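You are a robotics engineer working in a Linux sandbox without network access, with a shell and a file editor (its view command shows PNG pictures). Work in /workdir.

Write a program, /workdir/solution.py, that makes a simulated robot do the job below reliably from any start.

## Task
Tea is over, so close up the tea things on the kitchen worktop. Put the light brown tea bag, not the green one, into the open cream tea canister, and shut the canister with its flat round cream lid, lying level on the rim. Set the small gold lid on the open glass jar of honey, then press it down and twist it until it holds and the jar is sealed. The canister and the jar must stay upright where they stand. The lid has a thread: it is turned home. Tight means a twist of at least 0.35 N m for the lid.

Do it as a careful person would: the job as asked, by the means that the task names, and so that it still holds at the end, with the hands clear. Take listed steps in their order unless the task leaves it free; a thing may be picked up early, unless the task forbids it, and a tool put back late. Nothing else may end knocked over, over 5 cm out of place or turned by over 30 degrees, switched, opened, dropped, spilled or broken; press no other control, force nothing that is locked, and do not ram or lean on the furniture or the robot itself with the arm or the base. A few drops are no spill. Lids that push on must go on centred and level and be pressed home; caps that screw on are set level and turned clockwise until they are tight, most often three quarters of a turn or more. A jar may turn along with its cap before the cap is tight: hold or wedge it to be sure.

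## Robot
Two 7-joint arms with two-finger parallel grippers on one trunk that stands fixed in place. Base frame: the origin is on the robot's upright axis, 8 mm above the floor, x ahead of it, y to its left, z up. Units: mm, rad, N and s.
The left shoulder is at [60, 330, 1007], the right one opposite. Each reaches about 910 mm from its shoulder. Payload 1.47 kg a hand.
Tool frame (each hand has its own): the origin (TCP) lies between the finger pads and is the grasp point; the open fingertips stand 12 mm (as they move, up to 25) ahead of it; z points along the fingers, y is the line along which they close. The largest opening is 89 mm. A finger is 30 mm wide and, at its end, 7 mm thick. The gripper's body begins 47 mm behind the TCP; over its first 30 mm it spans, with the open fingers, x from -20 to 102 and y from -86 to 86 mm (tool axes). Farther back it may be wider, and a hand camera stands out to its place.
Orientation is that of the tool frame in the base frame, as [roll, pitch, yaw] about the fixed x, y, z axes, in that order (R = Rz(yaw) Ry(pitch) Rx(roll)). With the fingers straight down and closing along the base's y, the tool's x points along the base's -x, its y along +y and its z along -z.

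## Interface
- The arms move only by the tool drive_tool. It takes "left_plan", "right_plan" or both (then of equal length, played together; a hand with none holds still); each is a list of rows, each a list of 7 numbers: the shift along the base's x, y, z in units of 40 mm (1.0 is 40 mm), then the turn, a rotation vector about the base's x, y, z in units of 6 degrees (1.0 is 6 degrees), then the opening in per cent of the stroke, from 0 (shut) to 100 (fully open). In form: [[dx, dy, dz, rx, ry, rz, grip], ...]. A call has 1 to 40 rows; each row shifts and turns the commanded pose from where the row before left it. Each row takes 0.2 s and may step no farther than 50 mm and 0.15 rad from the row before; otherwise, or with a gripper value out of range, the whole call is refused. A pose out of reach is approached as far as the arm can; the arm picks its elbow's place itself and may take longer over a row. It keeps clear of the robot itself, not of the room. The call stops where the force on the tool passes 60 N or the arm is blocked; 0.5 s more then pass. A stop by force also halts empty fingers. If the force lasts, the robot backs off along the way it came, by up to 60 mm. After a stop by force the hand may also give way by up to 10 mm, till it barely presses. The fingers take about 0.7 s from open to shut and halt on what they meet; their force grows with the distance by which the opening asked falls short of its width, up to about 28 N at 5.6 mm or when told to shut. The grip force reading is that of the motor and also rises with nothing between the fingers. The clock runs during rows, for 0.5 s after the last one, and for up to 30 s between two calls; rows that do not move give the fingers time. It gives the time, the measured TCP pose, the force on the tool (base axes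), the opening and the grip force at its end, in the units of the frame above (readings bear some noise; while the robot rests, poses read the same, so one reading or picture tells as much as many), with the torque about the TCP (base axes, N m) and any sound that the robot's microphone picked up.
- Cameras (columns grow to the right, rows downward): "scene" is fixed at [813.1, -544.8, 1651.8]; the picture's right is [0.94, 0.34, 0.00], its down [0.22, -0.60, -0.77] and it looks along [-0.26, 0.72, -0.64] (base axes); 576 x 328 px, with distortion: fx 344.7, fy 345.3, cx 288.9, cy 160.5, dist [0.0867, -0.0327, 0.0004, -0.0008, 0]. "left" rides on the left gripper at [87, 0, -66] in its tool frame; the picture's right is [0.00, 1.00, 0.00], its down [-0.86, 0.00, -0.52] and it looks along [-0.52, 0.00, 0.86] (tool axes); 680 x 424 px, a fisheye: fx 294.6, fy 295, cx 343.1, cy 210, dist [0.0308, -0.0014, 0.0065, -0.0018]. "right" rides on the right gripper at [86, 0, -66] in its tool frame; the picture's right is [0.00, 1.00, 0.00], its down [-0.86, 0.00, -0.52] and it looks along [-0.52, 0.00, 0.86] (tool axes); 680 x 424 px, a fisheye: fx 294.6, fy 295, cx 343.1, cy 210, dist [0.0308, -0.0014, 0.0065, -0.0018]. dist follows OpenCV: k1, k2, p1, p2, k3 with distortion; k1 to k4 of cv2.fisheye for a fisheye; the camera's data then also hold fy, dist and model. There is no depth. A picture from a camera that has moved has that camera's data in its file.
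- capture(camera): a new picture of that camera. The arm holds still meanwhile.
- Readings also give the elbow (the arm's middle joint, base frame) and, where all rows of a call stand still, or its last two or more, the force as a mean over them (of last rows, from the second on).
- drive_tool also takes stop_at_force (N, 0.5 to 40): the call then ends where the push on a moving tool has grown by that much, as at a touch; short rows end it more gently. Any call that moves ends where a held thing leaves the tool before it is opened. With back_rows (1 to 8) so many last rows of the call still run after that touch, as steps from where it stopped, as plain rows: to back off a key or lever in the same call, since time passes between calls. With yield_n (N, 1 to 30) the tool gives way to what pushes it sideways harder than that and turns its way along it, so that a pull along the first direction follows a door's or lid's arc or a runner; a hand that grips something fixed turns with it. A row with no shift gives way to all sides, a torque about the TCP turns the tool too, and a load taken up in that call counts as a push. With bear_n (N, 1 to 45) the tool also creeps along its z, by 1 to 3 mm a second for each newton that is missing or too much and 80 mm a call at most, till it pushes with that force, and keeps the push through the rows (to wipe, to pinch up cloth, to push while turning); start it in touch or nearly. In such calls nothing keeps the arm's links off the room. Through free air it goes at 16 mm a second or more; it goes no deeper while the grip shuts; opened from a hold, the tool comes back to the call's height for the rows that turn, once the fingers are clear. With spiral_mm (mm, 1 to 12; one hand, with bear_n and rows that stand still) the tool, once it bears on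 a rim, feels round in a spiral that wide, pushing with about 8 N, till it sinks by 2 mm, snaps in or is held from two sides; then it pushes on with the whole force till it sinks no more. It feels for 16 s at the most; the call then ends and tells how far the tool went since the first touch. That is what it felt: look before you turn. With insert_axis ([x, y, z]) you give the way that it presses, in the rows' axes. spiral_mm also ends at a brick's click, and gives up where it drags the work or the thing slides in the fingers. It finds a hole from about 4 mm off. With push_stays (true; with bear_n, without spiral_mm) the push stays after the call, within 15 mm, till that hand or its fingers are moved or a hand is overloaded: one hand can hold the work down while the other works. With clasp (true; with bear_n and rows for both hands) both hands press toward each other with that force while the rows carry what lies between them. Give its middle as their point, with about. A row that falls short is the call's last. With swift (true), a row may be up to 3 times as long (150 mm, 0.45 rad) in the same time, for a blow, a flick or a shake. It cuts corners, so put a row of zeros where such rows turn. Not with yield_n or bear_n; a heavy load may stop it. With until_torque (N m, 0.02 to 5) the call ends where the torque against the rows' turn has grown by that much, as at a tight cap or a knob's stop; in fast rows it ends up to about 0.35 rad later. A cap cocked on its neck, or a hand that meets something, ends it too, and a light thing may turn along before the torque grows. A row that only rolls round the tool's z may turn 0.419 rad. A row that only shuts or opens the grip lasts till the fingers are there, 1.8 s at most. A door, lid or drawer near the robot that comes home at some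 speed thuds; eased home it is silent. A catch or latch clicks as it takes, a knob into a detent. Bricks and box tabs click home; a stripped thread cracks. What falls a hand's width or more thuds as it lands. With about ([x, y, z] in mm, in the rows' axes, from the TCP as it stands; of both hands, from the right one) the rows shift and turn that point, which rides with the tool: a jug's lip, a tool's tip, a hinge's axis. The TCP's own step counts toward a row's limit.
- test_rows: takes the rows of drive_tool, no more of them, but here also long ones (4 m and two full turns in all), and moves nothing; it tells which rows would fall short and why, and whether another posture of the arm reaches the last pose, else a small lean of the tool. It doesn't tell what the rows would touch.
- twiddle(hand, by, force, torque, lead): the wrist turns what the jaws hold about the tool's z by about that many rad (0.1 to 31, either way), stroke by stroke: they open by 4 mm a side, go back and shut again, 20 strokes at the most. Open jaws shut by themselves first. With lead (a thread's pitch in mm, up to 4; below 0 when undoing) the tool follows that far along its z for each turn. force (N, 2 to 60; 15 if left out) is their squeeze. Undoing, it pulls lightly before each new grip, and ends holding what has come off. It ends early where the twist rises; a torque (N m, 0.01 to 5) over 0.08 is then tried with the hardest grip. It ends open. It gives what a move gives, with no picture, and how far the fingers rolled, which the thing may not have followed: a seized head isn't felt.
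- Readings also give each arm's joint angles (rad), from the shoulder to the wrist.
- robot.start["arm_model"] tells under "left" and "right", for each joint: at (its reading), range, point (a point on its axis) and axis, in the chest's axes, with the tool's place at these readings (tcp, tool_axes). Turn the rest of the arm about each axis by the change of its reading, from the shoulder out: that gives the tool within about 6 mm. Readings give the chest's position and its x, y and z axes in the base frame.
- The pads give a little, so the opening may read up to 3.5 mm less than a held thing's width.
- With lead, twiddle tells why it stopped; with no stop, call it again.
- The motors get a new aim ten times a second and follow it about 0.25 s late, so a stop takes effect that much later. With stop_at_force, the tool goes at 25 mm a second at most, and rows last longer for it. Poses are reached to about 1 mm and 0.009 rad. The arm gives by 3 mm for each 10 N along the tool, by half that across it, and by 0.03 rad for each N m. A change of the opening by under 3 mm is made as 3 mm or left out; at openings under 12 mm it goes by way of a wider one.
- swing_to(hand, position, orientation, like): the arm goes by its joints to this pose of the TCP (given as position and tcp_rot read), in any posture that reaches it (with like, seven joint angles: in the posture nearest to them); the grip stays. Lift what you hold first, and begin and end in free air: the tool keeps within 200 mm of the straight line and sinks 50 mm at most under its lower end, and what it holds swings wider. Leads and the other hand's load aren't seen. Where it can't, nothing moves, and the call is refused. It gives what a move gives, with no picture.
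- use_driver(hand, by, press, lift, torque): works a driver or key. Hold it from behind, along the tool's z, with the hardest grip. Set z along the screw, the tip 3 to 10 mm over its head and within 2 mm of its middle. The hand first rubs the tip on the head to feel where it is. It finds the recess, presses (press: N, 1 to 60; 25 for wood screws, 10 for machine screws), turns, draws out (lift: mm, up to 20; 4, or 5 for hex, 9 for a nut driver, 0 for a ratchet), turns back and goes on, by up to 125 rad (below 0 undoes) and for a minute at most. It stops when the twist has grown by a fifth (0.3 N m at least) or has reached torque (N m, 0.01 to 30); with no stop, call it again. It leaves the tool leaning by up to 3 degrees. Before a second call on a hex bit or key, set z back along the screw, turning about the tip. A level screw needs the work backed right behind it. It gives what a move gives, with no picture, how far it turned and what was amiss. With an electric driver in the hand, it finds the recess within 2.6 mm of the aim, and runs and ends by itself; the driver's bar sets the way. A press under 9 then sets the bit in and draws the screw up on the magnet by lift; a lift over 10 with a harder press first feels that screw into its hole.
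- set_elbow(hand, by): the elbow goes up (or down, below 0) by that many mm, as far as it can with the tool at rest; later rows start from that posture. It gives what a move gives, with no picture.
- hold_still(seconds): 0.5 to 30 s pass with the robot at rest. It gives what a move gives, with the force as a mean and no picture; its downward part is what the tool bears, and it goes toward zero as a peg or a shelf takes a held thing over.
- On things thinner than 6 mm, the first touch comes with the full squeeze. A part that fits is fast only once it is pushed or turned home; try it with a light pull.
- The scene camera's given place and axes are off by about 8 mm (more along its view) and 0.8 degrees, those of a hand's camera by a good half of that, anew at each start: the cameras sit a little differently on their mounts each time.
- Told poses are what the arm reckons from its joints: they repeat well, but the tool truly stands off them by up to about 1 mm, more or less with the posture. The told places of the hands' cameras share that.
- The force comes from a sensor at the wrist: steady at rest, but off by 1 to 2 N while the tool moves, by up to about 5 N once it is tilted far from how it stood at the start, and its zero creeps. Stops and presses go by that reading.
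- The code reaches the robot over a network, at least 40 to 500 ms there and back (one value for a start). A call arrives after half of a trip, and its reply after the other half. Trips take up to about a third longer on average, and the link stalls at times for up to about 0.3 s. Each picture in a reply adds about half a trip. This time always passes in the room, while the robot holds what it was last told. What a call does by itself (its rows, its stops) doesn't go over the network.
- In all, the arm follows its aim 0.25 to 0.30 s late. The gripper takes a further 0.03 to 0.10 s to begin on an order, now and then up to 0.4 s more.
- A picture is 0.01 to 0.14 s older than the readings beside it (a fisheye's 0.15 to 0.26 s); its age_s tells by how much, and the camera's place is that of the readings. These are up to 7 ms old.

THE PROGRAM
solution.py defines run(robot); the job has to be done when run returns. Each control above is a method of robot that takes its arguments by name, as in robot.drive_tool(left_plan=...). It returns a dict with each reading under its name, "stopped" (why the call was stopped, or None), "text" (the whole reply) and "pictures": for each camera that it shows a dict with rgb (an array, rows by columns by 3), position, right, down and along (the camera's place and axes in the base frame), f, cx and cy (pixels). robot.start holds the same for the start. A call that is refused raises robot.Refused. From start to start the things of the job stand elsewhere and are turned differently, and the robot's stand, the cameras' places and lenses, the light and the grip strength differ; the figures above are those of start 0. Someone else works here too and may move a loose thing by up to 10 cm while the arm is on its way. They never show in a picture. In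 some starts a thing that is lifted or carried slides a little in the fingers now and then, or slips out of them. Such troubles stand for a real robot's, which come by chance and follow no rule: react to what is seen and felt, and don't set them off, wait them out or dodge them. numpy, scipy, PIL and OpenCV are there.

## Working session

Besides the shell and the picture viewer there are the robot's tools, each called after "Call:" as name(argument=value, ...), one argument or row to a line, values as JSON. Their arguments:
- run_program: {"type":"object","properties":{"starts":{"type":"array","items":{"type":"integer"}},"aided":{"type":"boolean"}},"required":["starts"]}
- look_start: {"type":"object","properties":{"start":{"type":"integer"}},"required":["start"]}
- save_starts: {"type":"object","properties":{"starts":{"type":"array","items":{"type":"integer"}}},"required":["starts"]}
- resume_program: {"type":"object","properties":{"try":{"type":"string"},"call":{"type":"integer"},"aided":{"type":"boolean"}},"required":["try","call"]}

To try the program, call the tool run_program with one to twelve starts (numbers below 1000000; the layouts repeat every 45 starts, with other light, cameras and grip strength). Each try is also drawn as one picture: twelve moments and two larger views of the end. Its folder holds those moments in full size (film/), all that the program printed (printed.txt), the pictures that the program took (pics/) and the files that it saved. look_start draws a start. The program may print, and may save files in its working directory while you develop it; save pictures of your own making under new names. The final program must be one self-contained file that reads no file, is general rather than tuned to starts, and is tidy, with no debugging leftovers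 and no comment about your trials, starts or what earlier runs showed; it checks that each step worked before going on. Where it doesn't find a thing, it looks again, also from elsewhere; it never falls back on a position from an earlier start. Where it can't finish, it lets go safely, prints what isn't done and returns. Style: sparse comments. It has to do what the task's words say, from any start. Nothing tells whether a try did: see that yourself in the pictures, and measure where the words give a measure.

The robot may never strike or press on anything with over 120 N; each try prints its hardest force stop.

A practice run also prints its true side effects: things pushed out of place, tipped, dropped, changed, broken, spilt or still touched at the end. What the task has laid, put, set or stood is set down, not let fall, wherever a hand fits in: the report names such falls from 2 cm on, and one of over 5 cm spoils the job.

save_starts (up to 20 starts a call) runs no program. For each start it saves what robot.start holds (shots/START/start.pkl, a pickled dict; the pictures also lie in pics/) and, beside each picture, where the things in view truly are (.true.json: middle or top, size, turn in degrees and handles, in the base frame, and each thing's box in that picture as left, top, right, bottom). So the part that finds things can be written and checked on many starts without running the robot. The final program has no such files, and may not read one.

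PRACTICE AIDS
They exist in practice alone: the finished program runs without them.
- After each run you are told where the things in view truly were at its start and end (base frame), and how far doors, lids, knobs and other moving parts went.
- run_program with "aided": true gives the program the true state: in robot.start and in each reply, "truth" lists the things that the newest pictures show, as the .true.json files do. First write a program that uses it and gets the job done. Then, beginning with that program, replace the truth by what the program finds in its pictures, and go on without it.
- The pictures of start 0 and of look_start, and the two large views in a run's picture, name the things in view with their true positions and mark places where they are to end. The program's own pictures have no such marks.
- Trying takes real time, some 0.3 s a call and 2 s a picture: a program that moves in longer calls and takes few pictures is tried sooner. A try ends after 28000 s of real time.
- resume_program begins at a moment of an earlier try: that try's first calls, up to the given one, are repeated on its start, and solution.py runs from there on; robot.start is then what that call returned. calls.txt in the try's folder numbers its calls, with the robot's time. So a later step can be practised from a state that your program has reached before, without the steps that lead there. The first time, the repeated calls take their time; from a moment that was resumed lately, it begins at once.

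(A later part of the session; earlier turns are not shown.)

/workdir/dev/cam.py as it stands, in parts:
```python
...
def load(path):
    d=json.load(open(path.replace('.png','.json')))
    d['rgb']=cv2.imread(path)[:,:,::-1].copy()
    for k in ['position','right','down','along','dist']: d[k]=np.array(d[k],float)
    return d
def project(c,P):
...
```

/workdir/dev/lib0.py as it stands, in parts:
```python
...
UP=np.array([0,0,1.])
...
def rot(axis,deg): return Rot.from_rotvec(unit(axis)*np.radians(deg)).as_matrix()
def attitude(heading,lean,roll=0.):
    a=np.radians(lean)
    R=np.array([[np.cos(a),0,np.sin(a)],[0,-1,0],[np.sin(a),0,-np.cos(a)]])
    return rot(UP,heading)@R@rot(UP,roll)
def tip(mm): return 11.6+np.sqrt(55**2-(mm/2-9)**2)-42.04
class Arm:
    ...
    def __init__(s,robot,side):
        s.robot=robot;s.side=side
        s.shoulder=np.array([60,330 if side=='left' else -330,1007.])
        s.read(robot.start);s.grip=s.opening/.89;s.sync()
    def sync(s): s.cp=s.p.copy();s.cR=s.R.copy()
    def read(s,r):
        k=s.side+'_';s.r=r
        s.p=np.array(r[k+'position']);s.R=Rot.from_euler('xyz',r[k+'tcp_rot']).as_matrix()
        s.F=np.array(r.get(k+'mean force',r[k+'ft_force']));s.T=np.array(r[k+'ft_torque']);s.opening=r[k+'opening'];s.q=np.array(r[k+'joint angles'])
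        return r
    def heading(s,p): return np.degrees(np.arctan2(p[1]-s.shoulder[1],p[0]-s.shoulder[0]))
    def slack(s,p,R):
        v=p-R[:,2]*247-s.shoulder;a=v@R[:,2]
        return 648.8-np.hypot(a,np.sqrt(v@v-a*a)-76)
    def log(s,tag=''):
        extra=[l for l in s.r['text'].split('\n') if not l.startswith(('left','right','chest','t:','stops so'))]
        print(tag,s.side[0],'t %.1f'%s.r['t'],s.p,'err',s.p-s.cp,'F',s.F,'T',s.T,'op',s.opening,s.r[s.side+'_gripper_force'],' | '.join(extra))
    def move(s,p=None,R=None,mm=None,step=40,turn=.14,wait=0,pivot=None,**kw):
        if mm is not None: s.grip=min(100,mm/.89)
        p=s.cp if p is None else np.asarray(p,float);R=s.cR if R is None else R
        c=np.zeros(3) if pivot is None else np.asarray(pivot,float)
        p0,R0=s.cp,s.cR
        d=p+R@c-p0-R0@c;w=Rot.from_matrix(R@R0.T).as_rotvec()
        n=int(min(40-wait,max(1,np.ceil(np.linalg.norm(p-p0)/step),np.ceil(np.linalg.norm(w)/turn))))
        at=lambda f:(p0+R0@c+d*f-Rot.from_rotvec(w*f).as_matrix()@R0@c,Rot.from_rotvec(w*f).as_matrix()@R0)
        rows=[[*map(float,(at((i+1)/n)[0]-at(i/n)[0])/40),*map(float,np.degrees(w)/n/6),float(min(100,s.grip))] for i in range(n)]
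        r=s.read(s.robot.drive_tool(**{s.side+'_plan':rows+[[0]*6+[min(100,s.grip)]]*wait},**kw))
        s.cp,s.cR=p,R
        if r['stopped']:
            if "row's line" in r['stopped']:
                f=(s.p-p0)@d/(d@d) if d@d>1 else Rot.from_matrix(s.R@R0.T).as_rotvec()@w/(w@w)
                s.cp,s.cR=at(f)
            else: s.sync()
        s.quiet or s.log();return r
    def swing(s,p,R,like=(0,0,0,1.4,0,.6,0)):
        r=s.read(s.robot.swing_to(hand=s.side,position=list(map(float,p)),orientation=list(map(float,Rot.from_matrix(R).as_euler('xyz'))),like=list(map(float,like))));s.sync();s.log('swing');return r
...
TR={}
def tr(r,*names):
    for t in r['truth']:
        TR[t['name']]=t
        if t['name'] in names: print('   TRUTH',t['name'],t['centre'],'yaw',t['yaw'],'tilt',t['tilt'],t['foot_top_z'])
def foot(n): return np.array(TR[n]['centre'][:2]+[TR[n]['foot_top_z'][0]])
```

Call:
run_program(
  starts=[2,5,6,8],
  aided=true,
)

```text
start 2: the program ran to its end; ended at 66 s after 40 calls; force stops 0; side effects: none; picture: runs/016_start2/film.png
truly, at the start (base frame, mm): breakfast tea bag middle [670.0, 242.0, 921.0], turned 3.0 degrees; tea canister middle [799.0, 268.0, 985.0], turned 3.0 degrees; tea canister lid middle [692.0, 393.0, 931.0], turned 3.0 degrees; clover honey jar middle [697.0, 23.0, 974.0], turned -70.0 degrees
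truly, at the end (base frame, mm): breakfast tea bag middle [670.0, 242.0, 921.0], turned 3.0 degrees; tea canister middle [796.0, 271.0, 985.0], turned 0.0 degrees; tea canister lid middle [796.0, 271.0, 1058.0], turned -15.0 degrees; clover honey jar middle [697.0, 23.0, 974.0], turned -70.0 degrees; small glass board middle [726.0, 335.0, 915.0], turned 3.0 degrees; brown mug middle [978.0, 209.0, 1187.0], turned -67.0 degrees; white mug middle [975.0, 237.0, 997.0], turned -92.0 degrees; kettle lid middle [977.0, 493.0, 1127.0], turned to -0.0 degrees (shut 0.0, open 82.0); grey mug middle [1045.0, 164.0, 1087.0], turned 8.0 degrees; mug tree middle [1027.0, 215.0, 1088.0], turned 3.0 degrees; kettle middle [976.0, 521.0, 1026.0], turned 93.0 degrees; kettle base middle [978.0, 489.0, 924.0], turned 93.0 degrees; cutlery unit right drawer middle [781.0, 463.0, 774.0], slid to 0.0 (shut 0.0, open 417.0); white jug middle [1033.0, -10.0, 1018.0], turned 83.0 degrees
truly, parts that move: cutlery unit right drawer slides from 0 (shut) to 417 (open) mm: 0 at the start, 0 to 0 on the way, 0 at the end; kettle lid turns from 0 (shut) to 82 (open) degrees: -0 at the start, -0 to -0 on the way, -0 at the end; cutlery unit left drawer slides from 0 (shut) to 417 (open) mm: 0 at the start, 0 to 0 on the way, 0 at the end
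swing l t 3.3 [ 559.7  330.5 1196.9] err [0. 0. 0.] F [-0.3 -0.1 -0.1] T [ 0.02 -0.05  0.01] op 88.8 0.1 
touch tip [-59.45  -0.11   6.14] lid [ 0.  0. 13.] tilt 0 can [  -8.62 -139.77] F [ 0.1 -0.3  0.8] op 27.5 ): the force
[-0.46  0.08  0.  ] on the tool changed by as much as was asked; the commanded pose now lies on the row's line, as far along as the tool got
in tip [-40.02  -0.48   5.99] lid [ 5.1   0.07 13.  ] tilt 0 can [  -7.63 -139.95] F [-0.6  0.   0. ] op 27.9 
up tip [-26.27  -1.37 189.54] lid [ 18.25  -0.33 184.  ] tilt 17 can [  -7.63 -139.95] F [ 0.   0.1 -1. ] op 19.1 
over tip [-43.07  -0.79  36.06] lid [ 1.08 -0.91 41.  ] tilt 1 can [0. 0.] F [-0.5  0.  -1.1] op 18.9 
set tip [-42.74   0.32   4.7 ] lid [ 1.91  1.16 10.  ] tilt 1 can [1.   0.08] F [-0.4 -0.2  0.4] op 18.9 ): the force
open tip [-46.23   0.01  -0.23] lid [-1.08  0.91 10.  ] tilt 1 can [-1.99 -0.17] F [-0.28  0.08  2.04] op 30.4 
touch tip [-17.66  -0.04  24.78] lid [-0.17  1.99  7.  ] tilt 3 can [-1.25  2.91] F [-0.3  0.   0. ] op 0.0 ): the force
press tip [-17.7   -0.32  21.31] lid [-0.17  1.99  5.  ] tilt 1 can [-0.17  1.99] F [-0.33 -0.03  5.07] op 0.0 
touch tip [ 7.07 -0.37 21.49] lid [-0.17  1.99  5.  ] tilt 1 can [-0.17  1.99] F [-0.1  0.1  0.7] op 0.0 ): the force
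press tip [ 7.82  0.85 21.36] lid [0.66 4.07 5.  ] tilt 0 can [0.66 4.07] F [ 0.13 -0.73 19.81] op 0.0 
end tip [-42.78  -0.68  85.89] lid [-1.25  2.91  5.  ] tilt 0 can [-1.25  2.91] F [-0.3  0.1 -0.2] op 0.0

start 5: the program ran to its end; ended at 56 s after 36 calls; force stops 0; side effects: tea canister was pushed out of place; tea canister lid is still touched; picture: runs/016_start5/film.png
truly, at the start (base frame, mm): breakfast tea bag middle [735.0, 125.0, 916.0], turned -5.0 degrees; tea canister middle [866.0, 132.0, 980.0], turned -5.0 degrees; tea canister lid middle [779.0, 271.0, 926.0], turned -5.0 degrees; clover honey jar middle [761.0, -197.0, 969.0], turned -45.0 degrees
truly, at the end (base frame, mm): breakfast tea bag middle [726.0, 124.0, 916.0], turned 5.0 degrees; tea canister middle [793.0, 155.0, 980.0], turned -7.0 degrees; tea canister lid middle [859.0, 137.0, 1109.0], turned -20.0 degrees; clover honey jar middle [761.0, -197.0, 969.0], turned -45.0 degrees; small glass board middle [803.0, 208.0, 910.0], turned -5.0 degrees; brown mug middle [1035.0, 48.0, 1182.0], turned -75.0 degrees; white mug middle [1036.0, 76.0, 992.0], turned -100.0 degrees; kettle lid middle [1075.0, 329.0, 1123.0], turned to -0.0 degrees (shut 0.0, open 82.0); grey mug middle [1095.0, -6.0, 1082.0], turned 0.0 degrees; mug tree middle [1085.0, 47.0, 1083.0], turned -5.0 degrees; kettle middle [1078.0, 357.0, 1022.0], turned 85.0 degrees; kettle base middle [1075.0, 325.0, 919.0], turned 85.0 degrees; cutlery unit right drawer middle [878.0, 335.0, 770.0], slid to 0.0 (shut 0.0, open 417.0); white jug middle [1058.0, -178.0, 1013.0], turned 75.0 degrees
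truly, parts that move: cutlery unit right drawer slides from 0 (shut) to 417 (open) mm: 0 at the start, 0 to 0 on the way, 0 at the end; kettle lid turns from 0 (shut) to 82 (open) degrees: -0 at the start, -0 to -0 on the way, -0 at the end; cutlery unit left drawer slides from 0 (shut) to 417 (open) mm: 0 at the start, 0 to 0 on the way, 0 at the end
swing l t 3.1 [ 559.9  330.  1197.1] err [0. 0. 0.] F [-0.3 -0.1  0.1] T [ 0.05 -0.05  0.01] op 88.8 0.1 
touch tip [-59.78   0.04   7.48] lid [ 0.  0. 13.] tilt 0 can [  80.85 -142.66] F [-0.5 -0.1  0.1] op 27.6 : the force 
[-0.19 -0.02  0.  ] on the tool changed by as much as was asked; the commanded pose now lies on the row's line, as far along as the tool got
in tip [-40.01  -0.83   7.37] lid [ 4.   -0.17 13.  ] tilt 0 can [  80.85 -142.66] F [-1.   0.1  0.4] op 28.1 
up tip [-27.8   -1.33 192.17] lid [ 15.98  -0.7  187.  ] tilt 14 can [  80.85 -142.66] F [-0.2 -0.1 -1. ] op 19.6 
over tip [-44.25   0.95  35.3 ] lid [ 0.  0. 40.] tilt 1 can [0. 0.] F [-0.4  0.  -0.9] op 19.6 
set tip [-43.61   0.     6.71] lid [ 0.97  0.24 11.  ] tilt 1 can [0.73 1.21] F [-0.3  0.2 -0.2] op 19.6 ): the force
open tip [-45.88  -0.13   2.77] lid [-0.97 -0.24 11.  ] tilt 1 can [-1.21  0.73] F [-0.29 -0.31  1.27] op 29.6 
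touch tip [-23.91  -0.46  10.83] lid [17.96  2.35 -9.  ] tilt 28 can [-70.81   3.2 ] F [ 0.   0.3 -0.9] op 16.8 
press tip [-23.76   0.17   4.58] lid [ 18.93   2.59 -15.  ] tilt 28 can [-70.81   3.2 ] F [ 0.57 -0.3   1.69] op 16.8 
touch tip [ 0.54 -0.15 10.94] lid [42.7   2.25 -9.  ] tilt 28 can [-70.81   3.2 ] F [-0.1  0.2 -0.8] op 16.8 
press tip [ 0.42 -0.88 -8.76] lid [ 42.7    2.25 -28.  ] tilt 28 can [-75.17   4.19] F [ 0.05 -0.06  0.37] op 16.8 
end tip [-49.3   -0.43  79.95] lid [-6.78  2.45 61.  ] tilt 28 can [-75.17   4.19] F [-0.4 -0.1 -0.4] op 16.8

start 6: the program ran to its end; ended at 54 s after 40 calls; force stops 0; side effects: tea canister was pushed out of place; picture: runs/016_start6/film.png
truly, at the start (base frame, mm): breakfast tea bag middle [644.0, 131.0, 928.0], turned 4.0 degrees; tea canister middle [772.0, 160.0, 992.0], turned 4.0 degrees; tea canister lid middle [663.0, 283.0, 937.0], turned 4.0 degrees; clover honey jar middle [660.0, -177.0, 981.0], turned -32.0 degrees
truly, at the end (base frame, mm): breakfast tea bag middle [644.0, 131.0, 928.0], turned 4.0 degrees; tea canister middle [829.0, 139.0, 992.0], turned 10.0 degrees; tea canister lid middle [830.0, 139.0, 1069.0], turned -16.0 degrees; clover honey jar middle [660.0, -177.0, 981.0], turned -32.0 degrees; small glass board middle [698.0, 225.0, 922.0], turned 4.0 degrees; brown mug middle [953.0, 105.0, 1194.0], turned -66.0 degrees; white mug middle [949.0, 133.0, 1004.0], turned -91.0 degrees; kettle lid middle [946.0, 389.0, 1134.0], turned to -0.0 degrees (shut 0.0, open 82.0); grey mug middle [1021.0, 62.0, 1094.0], turned 9.0 degrees; mug tree middle [1002.0, 112.0, 1094.0], turned 4.0 degrees; kettle middle [944.0, 417.0, 1033.0], turned 94.0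 degrees; kettle base middle [947.0, 385.0, 931.0], turned 94.0 degrees; cutlery unit right drawer middle [748.0, 389.0, 781.0], slid to 0.0 (shut 0.0, open 417.0)
truly, parts that move: kettle lid turns from 0 (shut) to 82 (open) degrees: -0 at the start, -0 to -0 on the way, -0 at the end; cutlery unit right drawer slides from 0 (shut) to 417 (open) mm: 0 at the start, 0 to 0 on the way, 0 at the end
swing l t 3.1 [ 559.8  330.2 1197.4] err [0. 0. 0.] F [ 0.1 -0.7  1.6] T [0.07 0.19 0.05] op 88.8 0.0 
touch tip [-58.94   0.07   7.71] lid [ 0.  0. 13.] tilt 0 can [ 96.81 -80.93] F [-0.2 -0.9  2.7] op 27.6 : the force 
[-0.92 -0.25  0.  ] on the tool changed by as much as was asked; the commanded pose now lies on the row's line, as far along as the tool got
in tip [-39.07   0.46   7.71] lid [ 5.1  -0.02 13.  ] tilt 0 can [ 97.79 -81.12] F [-1.3 -0.6  3.5] op 27.6 
up tip [-26.8   -0.46 192.  ] lid [ 17.06  -1.43 185.  ] tilt 16 can [ 97.79 -81.12] F [-0.1 -0.6  1.6] op 19.2 
over tip [-43.86   0.56  35.94] lid [ 0.23 -0.97 40.  ] tilt 1 can [0. 0.] F [ 0.  -1.3  1.1] op 19.2 
set tip [-42.83   1.32   6.92] lid [ 0.97  0.23 12.  ] tilt 1 can [0. 0.] F [ 0.  -1.8  1.7] op 19.2 ): the force
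open tip [-45.34   1.3    2.31] lid [ 0.  0. 12.] tilt 1 can [-2.18  0.51] F [ 0.26 -1.64  3.19] op 30.4 
touch tip [-18.5    0.19  37.03] lid [62.49 -7.72 10.  ] tilt 1 can [61.52 -7.95] F [ 0.3 -1.   1.2] op 0.0 : the held t
press tip [-18.4    0.19  28.63] lid [62.49 -7.72 10.  ] tilt 1 can [61.52 -7.95] F [ 0.54 -1.04  1.15] op 0.0 
touch tip [ 5.34 -0.21 17.53] lid [62.49 -7.72 10.  ] tilt 1 can [61.52 -7.95] F [ 0.5 -1.   1.3] op 0.0 
press tip [ 5.31 -0.11 -2.07] lid [62.49 -7.72 10.  ] tilt 1 can [61.52 -7.95] F [ 0.43 -0.84  1.22] op 0.0 
end tip [-44.57  -0.31  86.36] lid [62.49 -7.72 10.  ] tilt 1 can [61.52 -7.95] F [ 0.5 -1.   1.4] op 0.0

start 8: the program ran to its end; ended at 69 s after 40 calls; force stops 0; side effects: tea canister was pushed out of place; tea canister lid is still touched; picture: runs/016_start8/film.png
truly, at the start (base frame, mm): breakfast tea bag middle [685.0, 237.0, 910.0], turned 5.0 degrees; tea canister middle [813.0, 268.0, 974.0], turned 5.0 degrees; tea canister lid middle [702.0, 389.0, 920.0], turned 5.0 degrees; clover honey jar middle [772.0, -65.0, 963.0], turned -85.0 degrees
truly, at the end (base frame, mm): breakfast tea bag middle [686.0, 237.0, 910.0], turned 5.0 degrees; tea canister middle [752.0, 271.0, 974.0], turned 11.0 degrees; tea canister lid middle [804.0, 267.0, 1109.0], turned -13.0 degrees; clover honey jar middle [772.0, -65.0, 963.0], turned -85.0 degrees; small glass board middle [738.0, 332.0, 904.0], turned 5.0 degrees; brown mug middle [995.0, 216.0, 1176.0], turned -65.0 degrees; white mug middle [990.0, 244.0, 986.0], turned -90.0 degrees; kettle lid middle [983.0, 499.0, 1116.0], turned to -0.0 degrees (shut 0.0, open 82.0); grey mug middle [1063.0, 174.0, 1076.0], turned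 10.0 degrees; mug tree middle [1044.0, 224.0, 1077.0], turned 5.0 degrees; kettle middle [981.0, 527.0, 1015.0], turned 95.0 degrees; kettle base middle [984.0, 496.0, 913.0], turned 95.0 degrees; cutlery unit right drawer middle [785.0, 495.0, 763.0], slid to 0.0 (shut 0.0, open 417.0); white jug middle [1058.0, -2.0, 1007.0], turned 85.0 degrees; coffee canister middle [1032.0, 63.0, 1434.0], turned -85.0 degrees
truly, parts that move: cutlery unit right drawer slides from 0 (shut) to 417 (open) mm: 0 at the start, 0 to 0 on the way, 0 at the end; kettle lid turns from 0 (shut) to 82 (open) degrees: -0 at the start, -0 to -0 on the way, -0 at the end; cutlery unit left drawer slides from 0 (shut) to 417 (open) mm: 0 at the start, 0 to 0 on the way, 0 at the end
swing l t 3.2 [ 559.9  329.9 1197.3] err [0. 0. 0.] F [ 0.4 -0.1  0.3] T [0.01 0.07 0.02] op 88.8 0.2 
touch tip [-59.27   0.67   6.64] lid [ 0.  0. 13.] tilt 0 can [  30.01 -151.08] F [0.9 0.  1.3] op 27.5 ): the force
[-0.46 -0.77  0.  ] on the tool changed by as much as was asked; the commanded pose now lies on the row's line, as far along as the tool got
in tip [-38.89   0.33   6.59] lid [ 5.1  -0.11 13.  ] tilt 0 can [  30.01 -151.08] F [0.2 0.4 0.6] op 27.9 
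up tip [-28.89   0.5  190.19] lid [ 15.29  -0.32 189.  ] tilt 8 can [  30.01 -151.08] F [ 0.1 -0.2 -0.5] op 20.4 
over tip [-45.89  -0.3   34.88] lid [-1.99 -0.16 40.  ] tilt 1 can [0. 0.] F [ 0.3 -0.2 -0.2] op 20.4 
set tip [-42.79   0.19   5.58] lid [ 1.08 -0.91 11.  ] tilt 1 can [ 1.08 -0.91] F [0.  0.1 1. ] op 20.4 ): the force
open tip [-45.7    0.07   1.77] lid [ 0.08 -1.   11.  ] tilt 1 can [ 0.08 -1.  ] F [ 0.31 -0.07  1.91] op 30.4 
touch tip [-26.82   0.53  30.04] lid [16.11 -0.68 18.  ] tilt 22 can [-19.1    0.43] F [0.2 0.  1.5] op 19.1 : the force 
press tip [-26.73   0.39  21.44] lid [16.11 -0.68 10.  ] tilt 23 can [-60.13  -0.94] F [ 0.2  -0.18  0.76] op 19.1 
touch tip [-1.53  0.15 10.24] lid [41.19 -0.62 -2.  ] tilt 23 can [-60.13  -0.94] F [-0.1  0.1 -0.3] op 19.1 
press tip [-1.5   0.81  4.11] lid [42.19 -0.54 -8.  ] tilt 22 can [-60.13  -0.94] F [-0.82 -0.54 13.34] op 19.1 
end tip [-52.32   0.67  78.55] lid [-8.97 -0.74 67.  ] tilt 23 can [-61.12  -1.02] F [ 0.1  0.1 -0.7] op 19.1
```

```bash
cd /workdir; python3 - <<'EOF'
s=open('dev/lib0.py').read()
s=s.replace("""            else: s.sync()
""","""            else:
                s.sync()
                if 'left the tool' in r['stopped']:
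                    print('LEFT TOOL');return s.move(p,R,None,step,turn,wait,pivot,**kw)
""")
open('dev/lib0.py','w').write(s)
EOF
cat dev/lib0.py > solution.py; cat >> solution.py <<'EOF'
def run(robot):
    L=Arm(robot,'left');R=Arm(robot,'right');tr(robot.start);Arm.quiet=True
    R.swing([450,-130,1230],attitude(90,60),like=(0,0,0,1.4,0,1.5,0))
    L.swing([520,130,1200],attitude(0,70))
    out=[]
    for h,lean,roll,p in [(0,70,0,[540,100,1130]),(0,70,60,[540,60,1130]),(0,70,60,[540,60,1130]),(0,70,-30,[540,60,1130])]:
        L.move(p,attitude(h,lean,roll),68 if len(out)!=2 else 26)
        R.move([470,-90,1150],attitude(90,95))
        r=robot.capture(camera='right');out.append((L.p,L.R,L.opening,r['pictures']['right']))
        print(L.p-L.cp,R.p-R.cp,L.r['stopped'],R.r['stopped'])
    pickle.dump(out,open('hand.pkl','wb'))
    print(robot.test_rows(right_plan=[[0,.25,0,0,0,0,100]]*16)['text'])
    print([ (j['range']) for j in robot.start['arm_model']['left']['joints']] if 'joints' in robot.start['arm_model']['left'] else robot.start['arm_model']['left'].keys())
EOF
python3 - <<'EOF'
import json,numpy as np,sys
sys.path.insert(0,'/workdir/dev')
from lib0 import rot,UP
for s in range(45):
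    T={}
    for c in ['scene','left','right']:
        for t in json.load(open(f'/workdir/shots/{s}/pics/000_{c}.true.json'))['things']: T[t['name']]=t
    if 'tea canister' not in T or 'clover honey jar' not in T: print(s,T.keys());continue
    c=T['tea canister'];j=np.array(T['clover honey jar']['centre']);v=rot(UP,c['yaw']).T@(j-c['centre'])
    f=lambda y:'%d@%d'%(np.hypot(j[0]-60,j[1]-y),np.degrees(np.arctan2(j[1]-y,j[0]-60))-c['yaw'])
    print(s,'e%d y%d'%(v[0]+240,v[1]),f(330),f(-330),end=' | ' if s%3<2 else '\n')
EOF
```

```text
0 e124 y-333 771@-36 731@15 | 1 e211 y-251 1039@-14 524@17 | 2 e125 y-239 707@-28 728@25
3 e62 y-271 702@-32 650@26 | 4 e218 y-329 856@-36 687@13 | 5 e164 y-336 877@-31 713@15
6 e104 y-328 785@-44 619@10 | 7 e95 y-246 678@-28 723@27 | 8 e170 y-328 814@-34 759@15
9 e170 y-246 770@-31 729@20 | 10 e180 y-244 800@-29 696@22 | 11 e89 y-337 792@-40 637@12
12 e138 y-271 806@-31 728@19 | 13 e142 y-243 751@-28 714@24 | 14 e144 y-291 777@-34 708@17
15 e148 y-335 857@-37 720@11 | 16 e138 y-246 779@-40 562@15 | 17 e68 y-396 749@-40 623@15
18 e161 y-341 855@-37 632@12 | 19 e68 y-371 733@-48 546@11 | 20 e86 y-266 734@-38 543@21
21 e267 y-256 847@-35 772@11 | 22 e147 y-343 812@-31 690@20 | 23 e233 y-342 858@-31 826@14
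24 e181 y-325 867@-35 803@11 | 25 e72 y-246 738@-34 622@22 | 26 e89 y-348 757@-43 504@16
27 e106 y-300 864@-40 605@8 | 28 e72 y-401 813@-48 540@5 | 29 e183 y-342 850@-36 677@13
30 e248 y-320 894@-29 732@17 | 31 e253 y-331 939@-33 868@9 | 32 e88 y-338 750@-37 661@17
33 e281 y-356 915@-34 823@9 | 34 e199 y-316 875@-38 757@8 | 35 e246 y-300 902@-37 696@8
36 e79 y-262 706@-29 703@26 | 37 e272 y-283 1088@-19 551@9 | 38 e144 y-314 734@-40 626@16
39 e122 y-349 799@-38 629@15 | 40 e215 y-307 834@-30 802@17 | 41 e108 y-304 804@-30 677@22
42 e89 y-272 685@-31 732@24 | 43 e86 y-310 770@-38 622@17 | 44 e148 y-285 790@-25 770@24
```

Call:
run_program(
  starts=[0],
  aided=true,
)

```text
start 0: the program ran to its end; ended at 20 s after 15 calls; force stops 0; side effects: none; picture: runs/017_start0/film.png
truly, at the start (base frame, mm): breakfast tea bag middle [681.0, 265.0, 910.0], turned 7.0 degrees; tea canister middle [808.0, 300.0, 974.0], turned 7.0 degrees; tea canister lid middle [693.0, 418.0, 920.0], turned 7.0 degrees; clover honey jar middle [734.0, -45.0, 963.0], turned -123.0 degrees
truly, at the end (base frame, mm): breakfast tea bag middle [681.0, 265.0, 910.0], turned 7.0 degrees; tea canister middle [808.0, 300.0, 974.0], turned 7.0 degrees; tea canister lid middle [693.0, 418.0, 920.0], turned 7.0 degrees; clover honey jar middle [734.0, -45.0, 963.0], turned -123.0 degrees; lid middle [781.0, -146.0, 914.0], turned 7.0 degrees; large glass board middle [788.0, -125.0, 904.0], turned 7.0 degrees; small glass board middle [730.0, 362.0, 904.0], turned 7.0 degrees; desert magnet middle [590.0, -17.0, 702.0], turned -83.0 degrees
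swing r t 2.2 [ 450.2 -129.7 1229.6] err [0. 0. 0.] F [-2.2  0.9  0.2] T [ 0.02 -0.07 -0.31] op 89.0 0.0 
swing l t 6.9 [ 519.9  129.9 1199.7] err [0. 0. 0.] F [ 0.2 -0.1 -0.4] T [-0.01 -0.04  0.  ] op 89.0 0.1 
[0.2 0.  0.4] [-0.6 -0.1  0. ] None None
[0.6 0.1 0.5] [-0.6 -0.4  0.4] None None
[0.5 0.3 0.1] [-0.6 -0.4  0.4] None None
[-0.1 -0.1 -0.3] [-0.6 -0.4  0.4] None None
every row is in reach
dict_keys(['at', 'range', 'point', 'axis', 'slides', 'tcp', 'tool_axes'])
```

```bash
cd /workdir; cat > /tmp/t.py <<'EOF'
import sys;sys.path.insert(0,'dev')
from cam import *
import pickle
out=pickle.load(open('runs/017_start0/hand.pkl','rb'))
ims=[]
for n,(p,R,op,c) in enumerate(out):
    for k in ['position','right','down','along','dist']: c[k]=np.array(c[k],float)
    print(R.T@(c['position']-p))
    S=2.;z,x=np.meshgrid(np.arange(-330,50,1/S),np.arange(130,-130,-1/S))
    ax=0 if n in(0,3) else 1
    P=p+z[...,None]*R[:,2]+x[...,None]*R[:,ax]
    uv=project(c,P).astype(np.float32)
    im=cv2.remap((255*(c['rgb'][:,:,::-1]/255)**.6).astype(np.uint8),uv[...,0],uv[...,1],cv2.INTER_CUBIC)
    for zz in range(-300,50,50):
        for xx in range(-100,130,50):
            q=(int((zz+330)*S),int((130-xx)*S));cv2.drawMarker(im,q,(0,255,0),0,8)
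            if xx==-100:cv2.putText(im,str(zz),q,0,.45,(0,255,0))
    ims.append(im)
cv2.imwrite('/tmp/m.png',np.vstack([np.hstack(ims[:2]),np.hstack(ims[2:])]))
import pickle;d=pickle.load(open('shots/0/start.pkl','rb'));print(d['arm_model']['left'])
EOF
python3 /tmp/t.py
```

```text
[  69.20109498  262.87496514 -101.99618207]
[ 228.34212745   52.96294984 -100.54346711]
[ 228.65610952   52.10024891 -101.05012441]
[ -50.06716873  228.95686801 -100.4838853 ]
{'at': [0.96552, -0.44, -0.17907, 1.43379, -0.08866, 2.13977, -2.38482], 'range': [[-3.05433, 3.05433], [-2.02458, 2.05949], [-3.05433, 3.05433], [-0.05236, 3.15905], [-3.05433, 3.05433], [-1.65806, 3.10669], [-3.05433, 3.05433]], 'point': [[60.0, 330.0, 0.0], [60.0, 330.0, 0.0], [-11.0, 432.6, 265.1], [23.3, 399.5, 287.1], [208.0, 235.5, 536.6], [208.0, 235.5, 536.6], [263.3, 183.3, 439.6]], 'axis': [[0.0, 0.0, -1.0], [0.8223, 0.569, 0.0], [0.2424, -0.3503, -0.9047], [0.7174, 0.6925, -0.0759], [-0.6139, 0.577, -0.5387], [0.6855, 0.7281, -0.0013], [0.0009, 0.001, 1.0]], 'slides': [False, False, False, False, False, False, False], 'tcp': [263.1, 183.1, 289.8], 'tool_axes': [[-1.0, -0.0016, 0.0009], [-0.0016, 1.0, -0.001], [-0.0009, -0.001, -1.0]]}
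```

View /tmp/m.png

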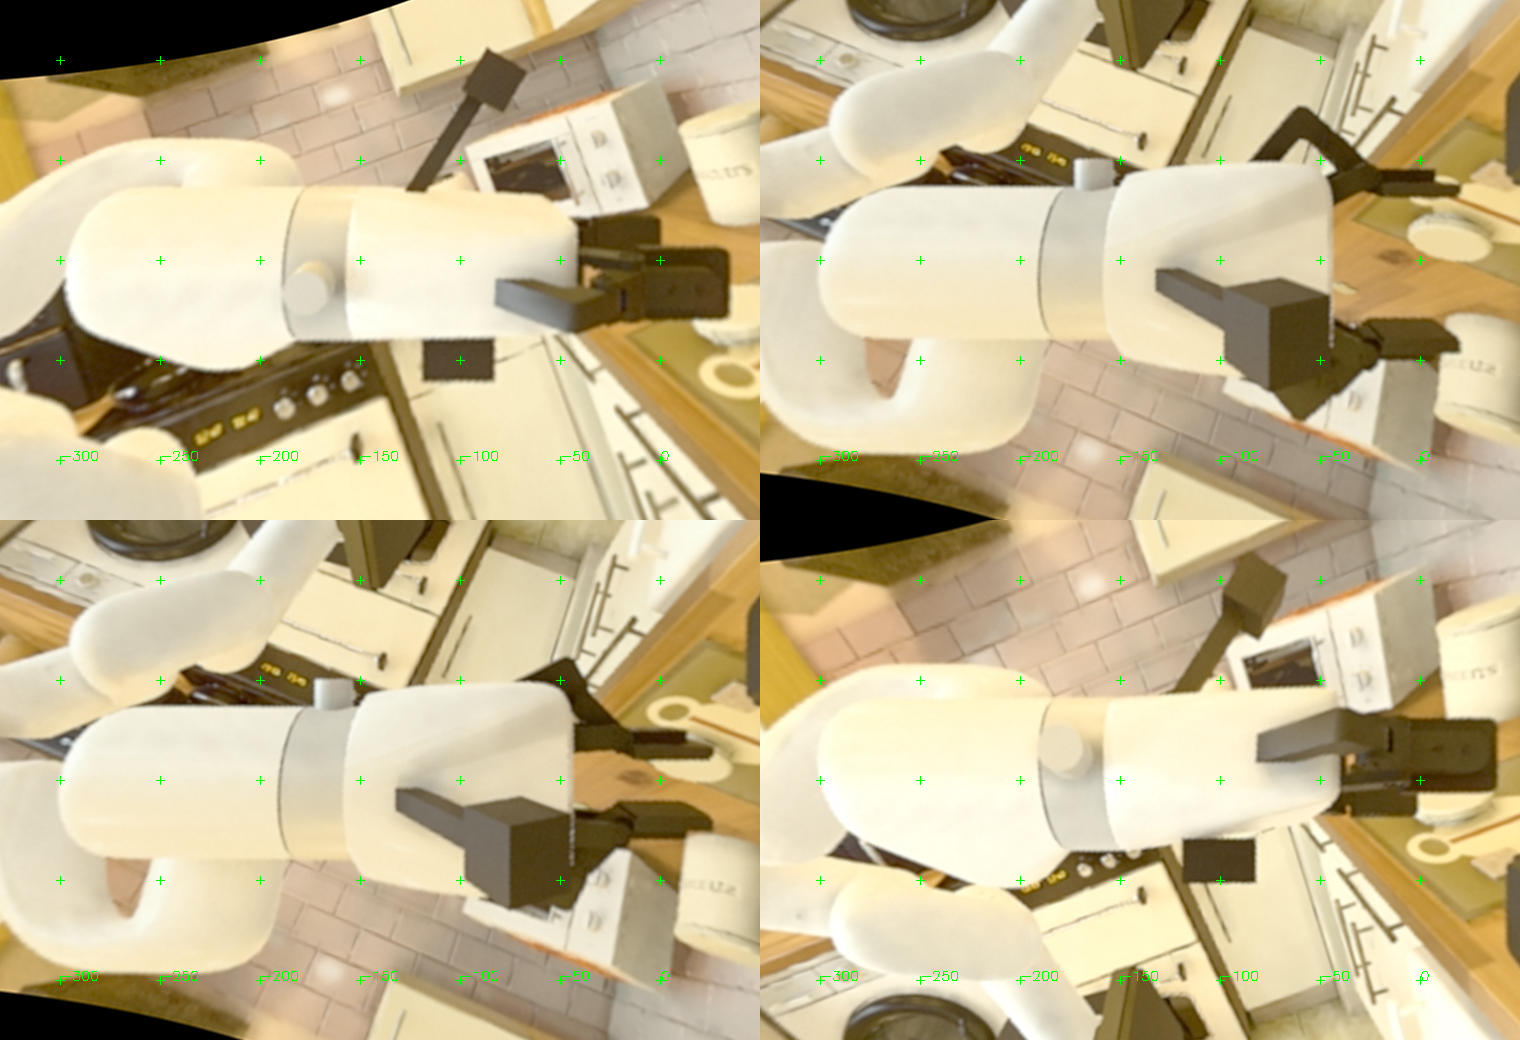

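```bash
cd /workdir; cat dev/lib0.py > solution.py; cat >> solution.py <<'EOF'
def run(robot):
    L=Arm(robot,'left');R=Arm(robot,'right');tr(robot.start);Arm.quiet=True
    h=R.heading(foot(J))-10
    r=R.swing(R.shoulder+rot(UP,h)@[500,0,190],attitude(h,45))
    L.swing(L.shoulder+[500,0,190],attitude(0,45))
    see=lambda *n:tr(robot.capture(camera='right'),*n)
    see()
    def rep(tag):
        see();print(tag,'cap',foot(G)-foot(J),TR[G]['tilt'],TR[G]['yaw'],'jar',foot(J)[:2],TR[J]['yaw'],TR[J]['tilt'],'err',R.p-R.cp,'F',R.F,'Tz',R.T[2],R.opening,(R.r['stopped'] or '')[28:60])
    pv=np.array([-13,0,tip(57)])
    def gp(c,h):
        A=attitude(h,lean);return c-A@pv,A
    hj=R.heading(foot(J))
    for lean in range(10,80,3):
        if R.slack(*gp(foot(J)+UP*125,hj+35))>8:break
    print('lean',lean)
    for k in range(3):
        cap=foot(G);h=R.heading(cap)
        def gap(h):
            v=rot(UP,h).T@(foot(J)-cap);return np.hypot(max(0,abs(v[1])-80),max(0,abs(v[0]+20)-50))-34
        h=max(h+np.arange(-40,61,10),key=lambda x:min(gap(x),10)-abs(x-h)*.01+min(0,R.slack(*gp(cap+UP*130,x))))
        R.move(*gp(cap+UP*130,h),68)
        R.move(*gp(cap+UP*25,h),step=15)
        see()
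        if np.linalg.norm(foot(G)-cap)<2:break
    R.move(*gp(cap+UP*4,h),step=5)
    R.move(mm=0,wait=3)
    R.move(R.cp+UP*130,step=20)
    for k in range(3):
        jar=foot(J)+UP*113;h=R.heading(jar)
        R.move(*gp(jar+UP*14,h+35),step=20)
        see()
        if np.linalg.norm(foot(J)+UP*113-jar)<2:break
    hl=L.heading(jar);A=attitude(hl,75);d=rot(UP,hl)[:,0];g=foot(J)+UP*42-d*10
    L.move(g-d*70+UP*80,A,89);L.move(g-d*70,step=15,stop_at_force=8);L.move(g,step=10,stop_at_force=5);L.move(mm=0,wait=3)
    print('hold',L.p-L.cp,L.opening,L.F,L.q,L.r['stopped']);rep('held')
    e=(foot(J)-foot(G)+R.p-R.cp)*[1,1,0]
    R.move(R.cp+e+[1.5,2,0])
    R.move(R.cp-UP*28,step=1,stop_at_force=4);rep('touch')
    r=R.move(wait=3,bear_n=8,spiral_mm=5,insert_axis=[0,0,-1]);rep('spiral');R.log()
    R.sync();R.move(wait=3);rep('still')
    for k in range(9):
        c=R.cp+R.cR@pv
        r=R.move(*gp(c,h-25),pivot=pv,until_torque=.5,turn=.06)
        rep('turn')
        if r['stopped']: R.move(wait=3);rep('rest')
        c=R.cp+R.cR@pv;c[2]=(R.p+R.R@pv)[2]
        R.move(c-R.cR@pv)
        R.move(mm=68)
        if r['stopped']:break
        R.move(*gp(c,h+35),pivot=pv)
        R.move(mm=0,wait=1)
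        R.move(R.cp-UP*3,step=2,wait=2)
    R.move(R.p+UP*40,step=5)
    L.move(mm=89);L.move(g-d*70)
    rep('end')
EOF
```

```text
(no output)
```

Call:
run_program(
  starts=[0,7,4],
  aided=true,
)

```text
start 0: the program ran to its end; ended at 53 s after 33 calls; force stops 0; side effects: none; picture: runs/018_start0/film.png
truly, at the start (base frame, mm): breakfast tea bag middle [681.0, 265.0, 910.0], turned 7.0 degrees; tea canister middle [808.0, 300.0, 974.0], turned 7.0 degrees; tea canister lid middle [693.0, 418.0, 920.0], turned 7.0 degrees; clover honey jar middle [734.0, -45.0, 963.0], turned -123.0 degrees
truly, at the end (base frame, mm): breakfast tea bag middle [681.0, 265.0, 910.0], turned 7.0 degrees; tea canister middle [808.0, 300.0, 974.0], turned 7.0 degrees; tea canister lid middle [693.0, 418.0, 920.0], turned 7.0 degrees; clover honey jar middle [732.0, -44.0, 963.0], turned -124.0 degrees; lid middle [732.0, -44.0, 1019.0], turned 38.0 degrees; large glass board middle [788.0, -125.0, 904.0], turned 7.0 degrees; desert magnet middle [590.0, -17.0, 702.0], turned -83.0 degrees; glacier magnet middle [612.0, -201.0, 732.0], turned -83.0 degrees; white jug middle [1061.0, 38.0, 1007.0], turned 87.0 degrees; safari magnet middle [597.0, -78.0, 607.0], turned -83.0 degrees; vineyard magnet middle [574.0, 112.0, 629.0], turned -83.0 degrees; reef magnet middle [610.0, -192.0, 637.0], turned -83.0 degrees; small glass board middle [730.0, 362.0, 904.0], turned 7.0 degrees; kitchen roll middle [1111.0, -127.0, 1017.0], turned 7.0 degrees; brown mug middle [991.0, 254.0, 1176.0], turned -63.0 degrees; white mug middle [986.0, 282.0, 986.0], turned -88.0 degrees
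swing r t 3.2 [ 547.7 -218.1 1196.8] err [0. 0. 0.] F [-2.7 -0.5 -1.1] T [ 0.13 -0.36  0.01] op 89.0 0.0 
swing l t 6.2 [ 559.8  329.7 1197.2] err [0. 0. 0.] F [-0.1 -0.1 -0.7] T [-0.01 -0.08 -0.01] op 89.0 0.1 
lean 25
hold [-0.46  0.14  0.6 ] 67.2 [ 0.34 -0.06 -0.03] [ 0.69  0.8  -0.27  1.75 -0.08 -0.71  0.26] None
held cap [  0.   2. 122.] 0 40.0 jar [733. -46.] -124.0 0 err [-0.45  0.03  0.29] F [-0.9  0.3 -0.6] Tz -0.06 57.6 
touch cap [  1.   2. 112.] 0 40.0 jar [733. -46.] -124.0 0 err [-0.7  0.1  0. ] F [-1.4  0.8  0.3] Tz -0.1 57.6 d): the force on the tool change
spiral cap [  0.   0. 105.] 0 40.0 jar [732. -45.] -124.0 0 err [0. 0. 0.] F [-0.35  0.19  5.73] Tz -0.08 57.6 ): it sank and bears again, or i
 r t 40.9 [ 734.   -42.7 1040.3] err [0. 0. 0.] F [-0.35  0.19  5.73] T [-0.04 -0.15 -0.08] op 57.6 27.6 the right tool went since the first touch: [-1.7, -0.5, -8.4] | stopped in row 4 (right hand): it sank and bears again, or is held from two sides; the commanded pose is now the measured one
still cap [  0.   0. 104.] 0 40.0 jar [733. -45.] -124.0 0 err [ 0.1 -0.2  0. ] F [-1.28 -0.24  0.38] Tz -0.08 57.6 
turn cap [  0.   0. 105.] 0 37.0 jar [733. -44.] -124.0 0 err [0. 0. 0.] F [-0.5 -0.2 -0.8] Tz -0.13 57.6 ): the torque grew by the amount
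rest cap [  0.   0. 105.] 0 37.0 jar [733. -44.] -124.0 0 err [0.  0.4 0. ] F [-0.45 -0.21 -0.27] Tz -0.11 57.6 
end cap [  0.   0. 104.] 0 38.0 jar [732. -44.] -124.0 0 err [-0.4  1.1  0.2] F [-0.9  0.6 -0.3] Tz -0.08 67.5

start 7: the program ran to its end; ended at 159 s after 92 calls; force stops 0; side effects: none; picture: runs/018_start7/film.png
truly, at the start (base frame, mm): breakfast tea bag middle [676.0, 275.0, 925.0], turned 4.0 degrees; tea canister middle [804.0, 304.0, 989.0], turned 4.0 degrees; tea canister lid middle [695.0, 427.0, 934.0], turned 4.0 degrees; clover honey jar middle [677.0, 48.0, 978.0], turned -59.0 degrees
truly, at the end (base frame, mm): breakfast tea bag middle [676.0, 275.0, 925.0], turned 4.0 degrees; tea canister middle [804.0, 304.0, 989.0], turned 4.0 degrees; tea canister lid middle [695.0, 427.0, 934.0], turned 4.0 degrees; clover honey jar middle [679.0, 48.0, 978.0], turned -59.0 degrees; lid middle [679.0, 48.0, 1032.0], turned -89.0 degrees; large glass board middle [763.0, -120.0, 919.0], turned 4.0 degrees; desert magnet middle [569.0, 6.0, 716.0], turned -86.0 degrees; small glass board middle [729.0, 369.0, 919.0], turned 4.0 degrees; vineyard magnet middle [560.0, 135.0, 643.0], turned -86.0 degrees; glacier magnet middle [582.0, -179.0, 746.0], turned -86.0 degrees; safari magnet middle [574.0, -56.0, 621.0], turned -86.0 degrees; brown mug middle [984.0, 249.0, 1191.0], turned -66.0 degrees; white jug middle [1044.0, 31.0, 1021.0], turned 84.0 degrees; white mug middle [981.0, 277.0, 1001.0], turned -91.0 degrees; reef magnet middle [582.0, -170.0, 651.0], turned -86.0 degrees; grey mug middle [1052.0, 205.0, 1091.0], turned 9.0 degrees
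swing r t 2.9 [ 525.4 -147.1 1197.1] err [0. 0. 0.] F [ 0.2 -0.1 -0.3] T [0.01 0.   0.01] op 88.9 0.0 
swing l t 6.2 [ 560.6  330.3 1197.3] err [0. 0. 0.] F [-0.1 -0.3  0.3] T [-0.02  0.06  0.05] op 88.9 0.1 
lean 22
hold [-0.    0.54 -0.6 ] 67.2 [ 0.04 -0.05  0.08] [ 0.68  0.56 -0.32  2.17 -0.07 -0.87  0.2 ] None
held cap [ -1.   0. 124.] 0 55.0 jar [678.  48.] -58.0 0 err [ 0.13 -0.14  1.67] F [ 0.4  0.3 -0.7] Tz 0.0 57.7 
touch cap [  1.   2. 113.] 0 55.0 jar [678.  48.] -58.0 0 err [-0.5 -0.2  0. ] F [ 0.5 -0.1  0.8] Tz 0.02 57.7 d): the force on the tool change
spiral cap [  0.   0. 105.] 0 55.0 jar [678.  48.] -58.0 0 err [0. 0. 0.] F [0.32 0.32 6.08] Tz -0.01 57.7 ): it sank and bears again, or i
 r t 41.9 [ 679.4   52.6 1054. ] err [0. 0. 0.] F [0.32 0.32 6.08] T [ 0.04 -0.01 -0.01] op 57.7 27.9 the right tool went since the first touch: [-0.8, -1.0, -8.9] | stopped in row 4 (right hand): it sank and bears again, or is held from two sides; the commanded pose is now the measured one
still cap [  0.   0. 105.] 0 55.0 jar [678.  48.] -58.0 0 err [0.1 0.1 0. ] F [ 0.55 -0.21 -0.2 ] Tz 0.0 57.7 
turn cap [  0.   0. 104.] 0 -4.0 jar [678.  49.] -58.0 0 err [ 0.72  0.35 -0.62] F [ 0.  -1.2 -2.6] Tz 0.03 57.7 
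turn cap [ -6.   2. 103.] 7 -72.0 jar [668.  42.] -58.0 7 err [ 5.42 -2.15 11.51] F [12.3  1.4 10.9] Tz 0.01 42.7 
turn cap [ -4.   4. 102.] 6 -107.0 jar [681.  60.] -56.0 6 err [ 0.32 -4.15 10.8 ] F [ -6.6 -10.3  10.9] Tz 0.23 16.4 
LEFT TOOL
turn cap [ -1.   0. 103.] 1 -89.0 jar [678.  49.] -58.0 1 err [-0.48 -0.45  0.91] F [0.6 0.  2.3] Tz 0.0 0.0 
turn cap [  0.   0. 103.] 1 -89.0 jar [678.  49.] -59.0 0 err [-0.28 -0.45  2.8 ] F [0.9 0.9 3.5] Tz -0.01 0.0 
turn cap [  0.   0. 103.] 0 -89.0 jar [678.  49.] -59.0 0 err [-0.08 -0.55  3.  ] F [ 1.1 -0.2  3.3] Tz 0.01 0.0 
turn cap [  0.   0. 103.] 0 -89.0 jar [679.  49.] -59.0 0 err [-0.38  0.45  3.  ] F [ 0.2 -0.4  3.2] Tz 0.03 0.0 
turn cap [ -1.   0. 103.] 0 -89.0 jar [679.  49.] -59.0 0 err [-0.68  0.75  3.12] F [0.8 0.  2.8] Tz 0.01 0.0 
turn cap [  0.   0. 103.] 0 -89.0 jar [679.  49.] -59.0 0 err [-0.38  0.75  2.92] F [0.4 0.2 3.2] Tz 0.01 0.0 
LEFT TOOL
end cap [  0.   0. 103.] 0 -89.0 jar [679.  48.] -59.0 0 err [ -0.6  -1.2 -15.3] F [ 0.4 -0.2 -0.6] Tz 0.02 0.0

start 4: the program ran to its end; ended at 112 s after 61 calls; force stops 0; side effects: none; picture: runs/018_start4/film.png
truly, at the start (base frame, mm): breakfast tea bag middle [638.0, 115.0, 909.0], turned -2.0 degrees; tea canister middle [768.0, 131.0, 973.0], turned -2.0 degrees; tea canister lid middle [673.0, 264.0, 919.0], turned -2.0 degrees; clover honey jar middle [735.0, -198.0, 962.0], turned -52.0 degrees
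truly, at the end (base frame, mm): breakfast tea bag middle [638.0, 115.0, 909.0], turned -2.0 degrees; tea canister middle [768.0, 131.0, 973.0], turned -2.0 degrees; tea canister lid middle [673.0, 264.0, 919.0], turned -2.0 degrees; clover honey jar middle [736.0, -197.0, 962.0], turned -55.0 degrees; lid middle [736.0, -197.0, 1015.0], turned 131.0 degrees; large glass board middle [684.0, -287.0, 903.0], turned -2.0 degrees; white jug middle [979.0, -167.0, 1006.0], turned 78.0 degrees; glacier magnet middle [537.0, -240.0, 731.0], turned -92.0 degrees; desert magnet middle [543.0, -54.0, 701.0], turned -92.0 degrees; kitchen roll middle [1003.0, -338.0, 1016.0], turned -2.0 degrees; brown mug middle [942.0, 57.0, 1175.0], turned -72.0 degrees; grey mug middle [1005.0, 6.0, 1075.0], turned 3.0 degrees; white mug middle [942.0, 85.0, 985.0], turned -97.0 degrees; reef magnet middle [537.0, -230.0, 636.0], turned -92.0 degrees; small glass board middle [701.0, 203.0, 903.0], turned -2.0 degrees; safari magnet middle [541.0, -116.0, 606.0], turned -92.0 degrees
truly, parts that move: kettle lid turns from 0 (shut) to 82 (open) degrees: -0 at the start, -0 to -0 on the way, -0 at the end
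swing r t 3.2 [ 559.9 -320.2 1197. ] err [0. 0. 0.] F [0.2 0.2 0.5] T [0.01 0.08 0.03] op 88.8 0.0 
swing l t 6.6 [ 560.7  330.1 1196.9] err [0. 0. 0.] F [ 0.4  1.5 -0.4] T [-0.14  0.01 -0.16] op 88.8 0.2 
lean 13
hold [ 0.08 -0.26  0.3 ] 65.1 [0.89 1.34 0.14] [-2.31 -1.1   2.72  1.21 -0.28 -0.48  0.61] None
held cap [  1.   1. 122.] 0 42.0 jar [ 735. -198.] -53.0 0 err [ 0.19 -0.72  0.63] F [ 0.1 -0.1  0.1] Tz 0.01 57.2 
touch cap [  1.   1. 113.] 0 42.0 jar [ 735. -198.] -53.0 0 err [-0.2 -0.7  0. ] F [ 0.1 -0.1  0.5] Tz 0.01 57.2 d): the force on the tool change
spiral cap [  0.   0. 104.] 0 42.0 jar [ 736. -197.] -53.0 0 err [0. 0. 0.] F [-0.31 -0.06  4.86] Tz 0.0 57.2 ): it sank and bears again, or i
 r t 45.7 [ 740.8 -193.  1038.6] err [0. 0. 0.] F [-0.31 -0.06  4.86] T [-0.05  0.03  0.  ] op 57.2 27.4 the right tool went since the first touch: [0.0, -0.1, -8.5] | stopped in row 4 (right hand): it sank and bears again, or is held from two sides; the commanded pose is now the measured one
still cap [  0.   0. 104.] 0 42.0 jar [ 736. -197.] -53.0 0 err [0. 0. 0.] F [-0.01 -0.04  0.24] Tz -0.01 57.2 
turn cap [  0.   0. 104.] 0 -17.0 jar [ 736. -198.] -53.0 0 err [ 0.35  0.18 -0.4 ] F [-1.5  1.7 -1.6] Tz 0.01 57.2 
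turn cap [  0.   0. 103.] 0 -77.0 jar [ 736. -197.] -53.0 0 err [-0.65  0.88  2.68] F [-0.6  0.5  4.7] Tz 0.01 57.5 
turn cap [  0.  -1. 102.] 0 -137.0 jar [ 736. -197.] -53.0 0 err [-0.85  0.68  2.5 ] F [-1.9  1.   4.3] Tz 0.02 57.2 
turn cap [  0.   0. 102.] 0 163.0 jar [ 736. -197.] -53.0 0 err [-0.85  0.88  3.2 ] F [-0.2  1.   5.8] Tz 0.02 57.2 
turn cap [  0.   0. 101.] 0 131.0 jar [ 735. -197.] -55.0 0 err [0. 0. 0.] F [1.  0.  1.3] Tz 0.0 57.5 d): the torque grew by the amoun
rest cap [  0.   0. 101.] 0 132.0 jar [ 735. -197.] -55.0 0 err [-0.3  0.3  0.2] F [ 1.27 -0.41  0.49] Tz 0.0 57.5 
end cap [  0.   0. 101.] 0 131.0 jar [ 736. -197.] -55.0 0 err [ 0.2 -0.2 -0.1] F [0.4 0.  0.3] Tz 0.01 67.5
```

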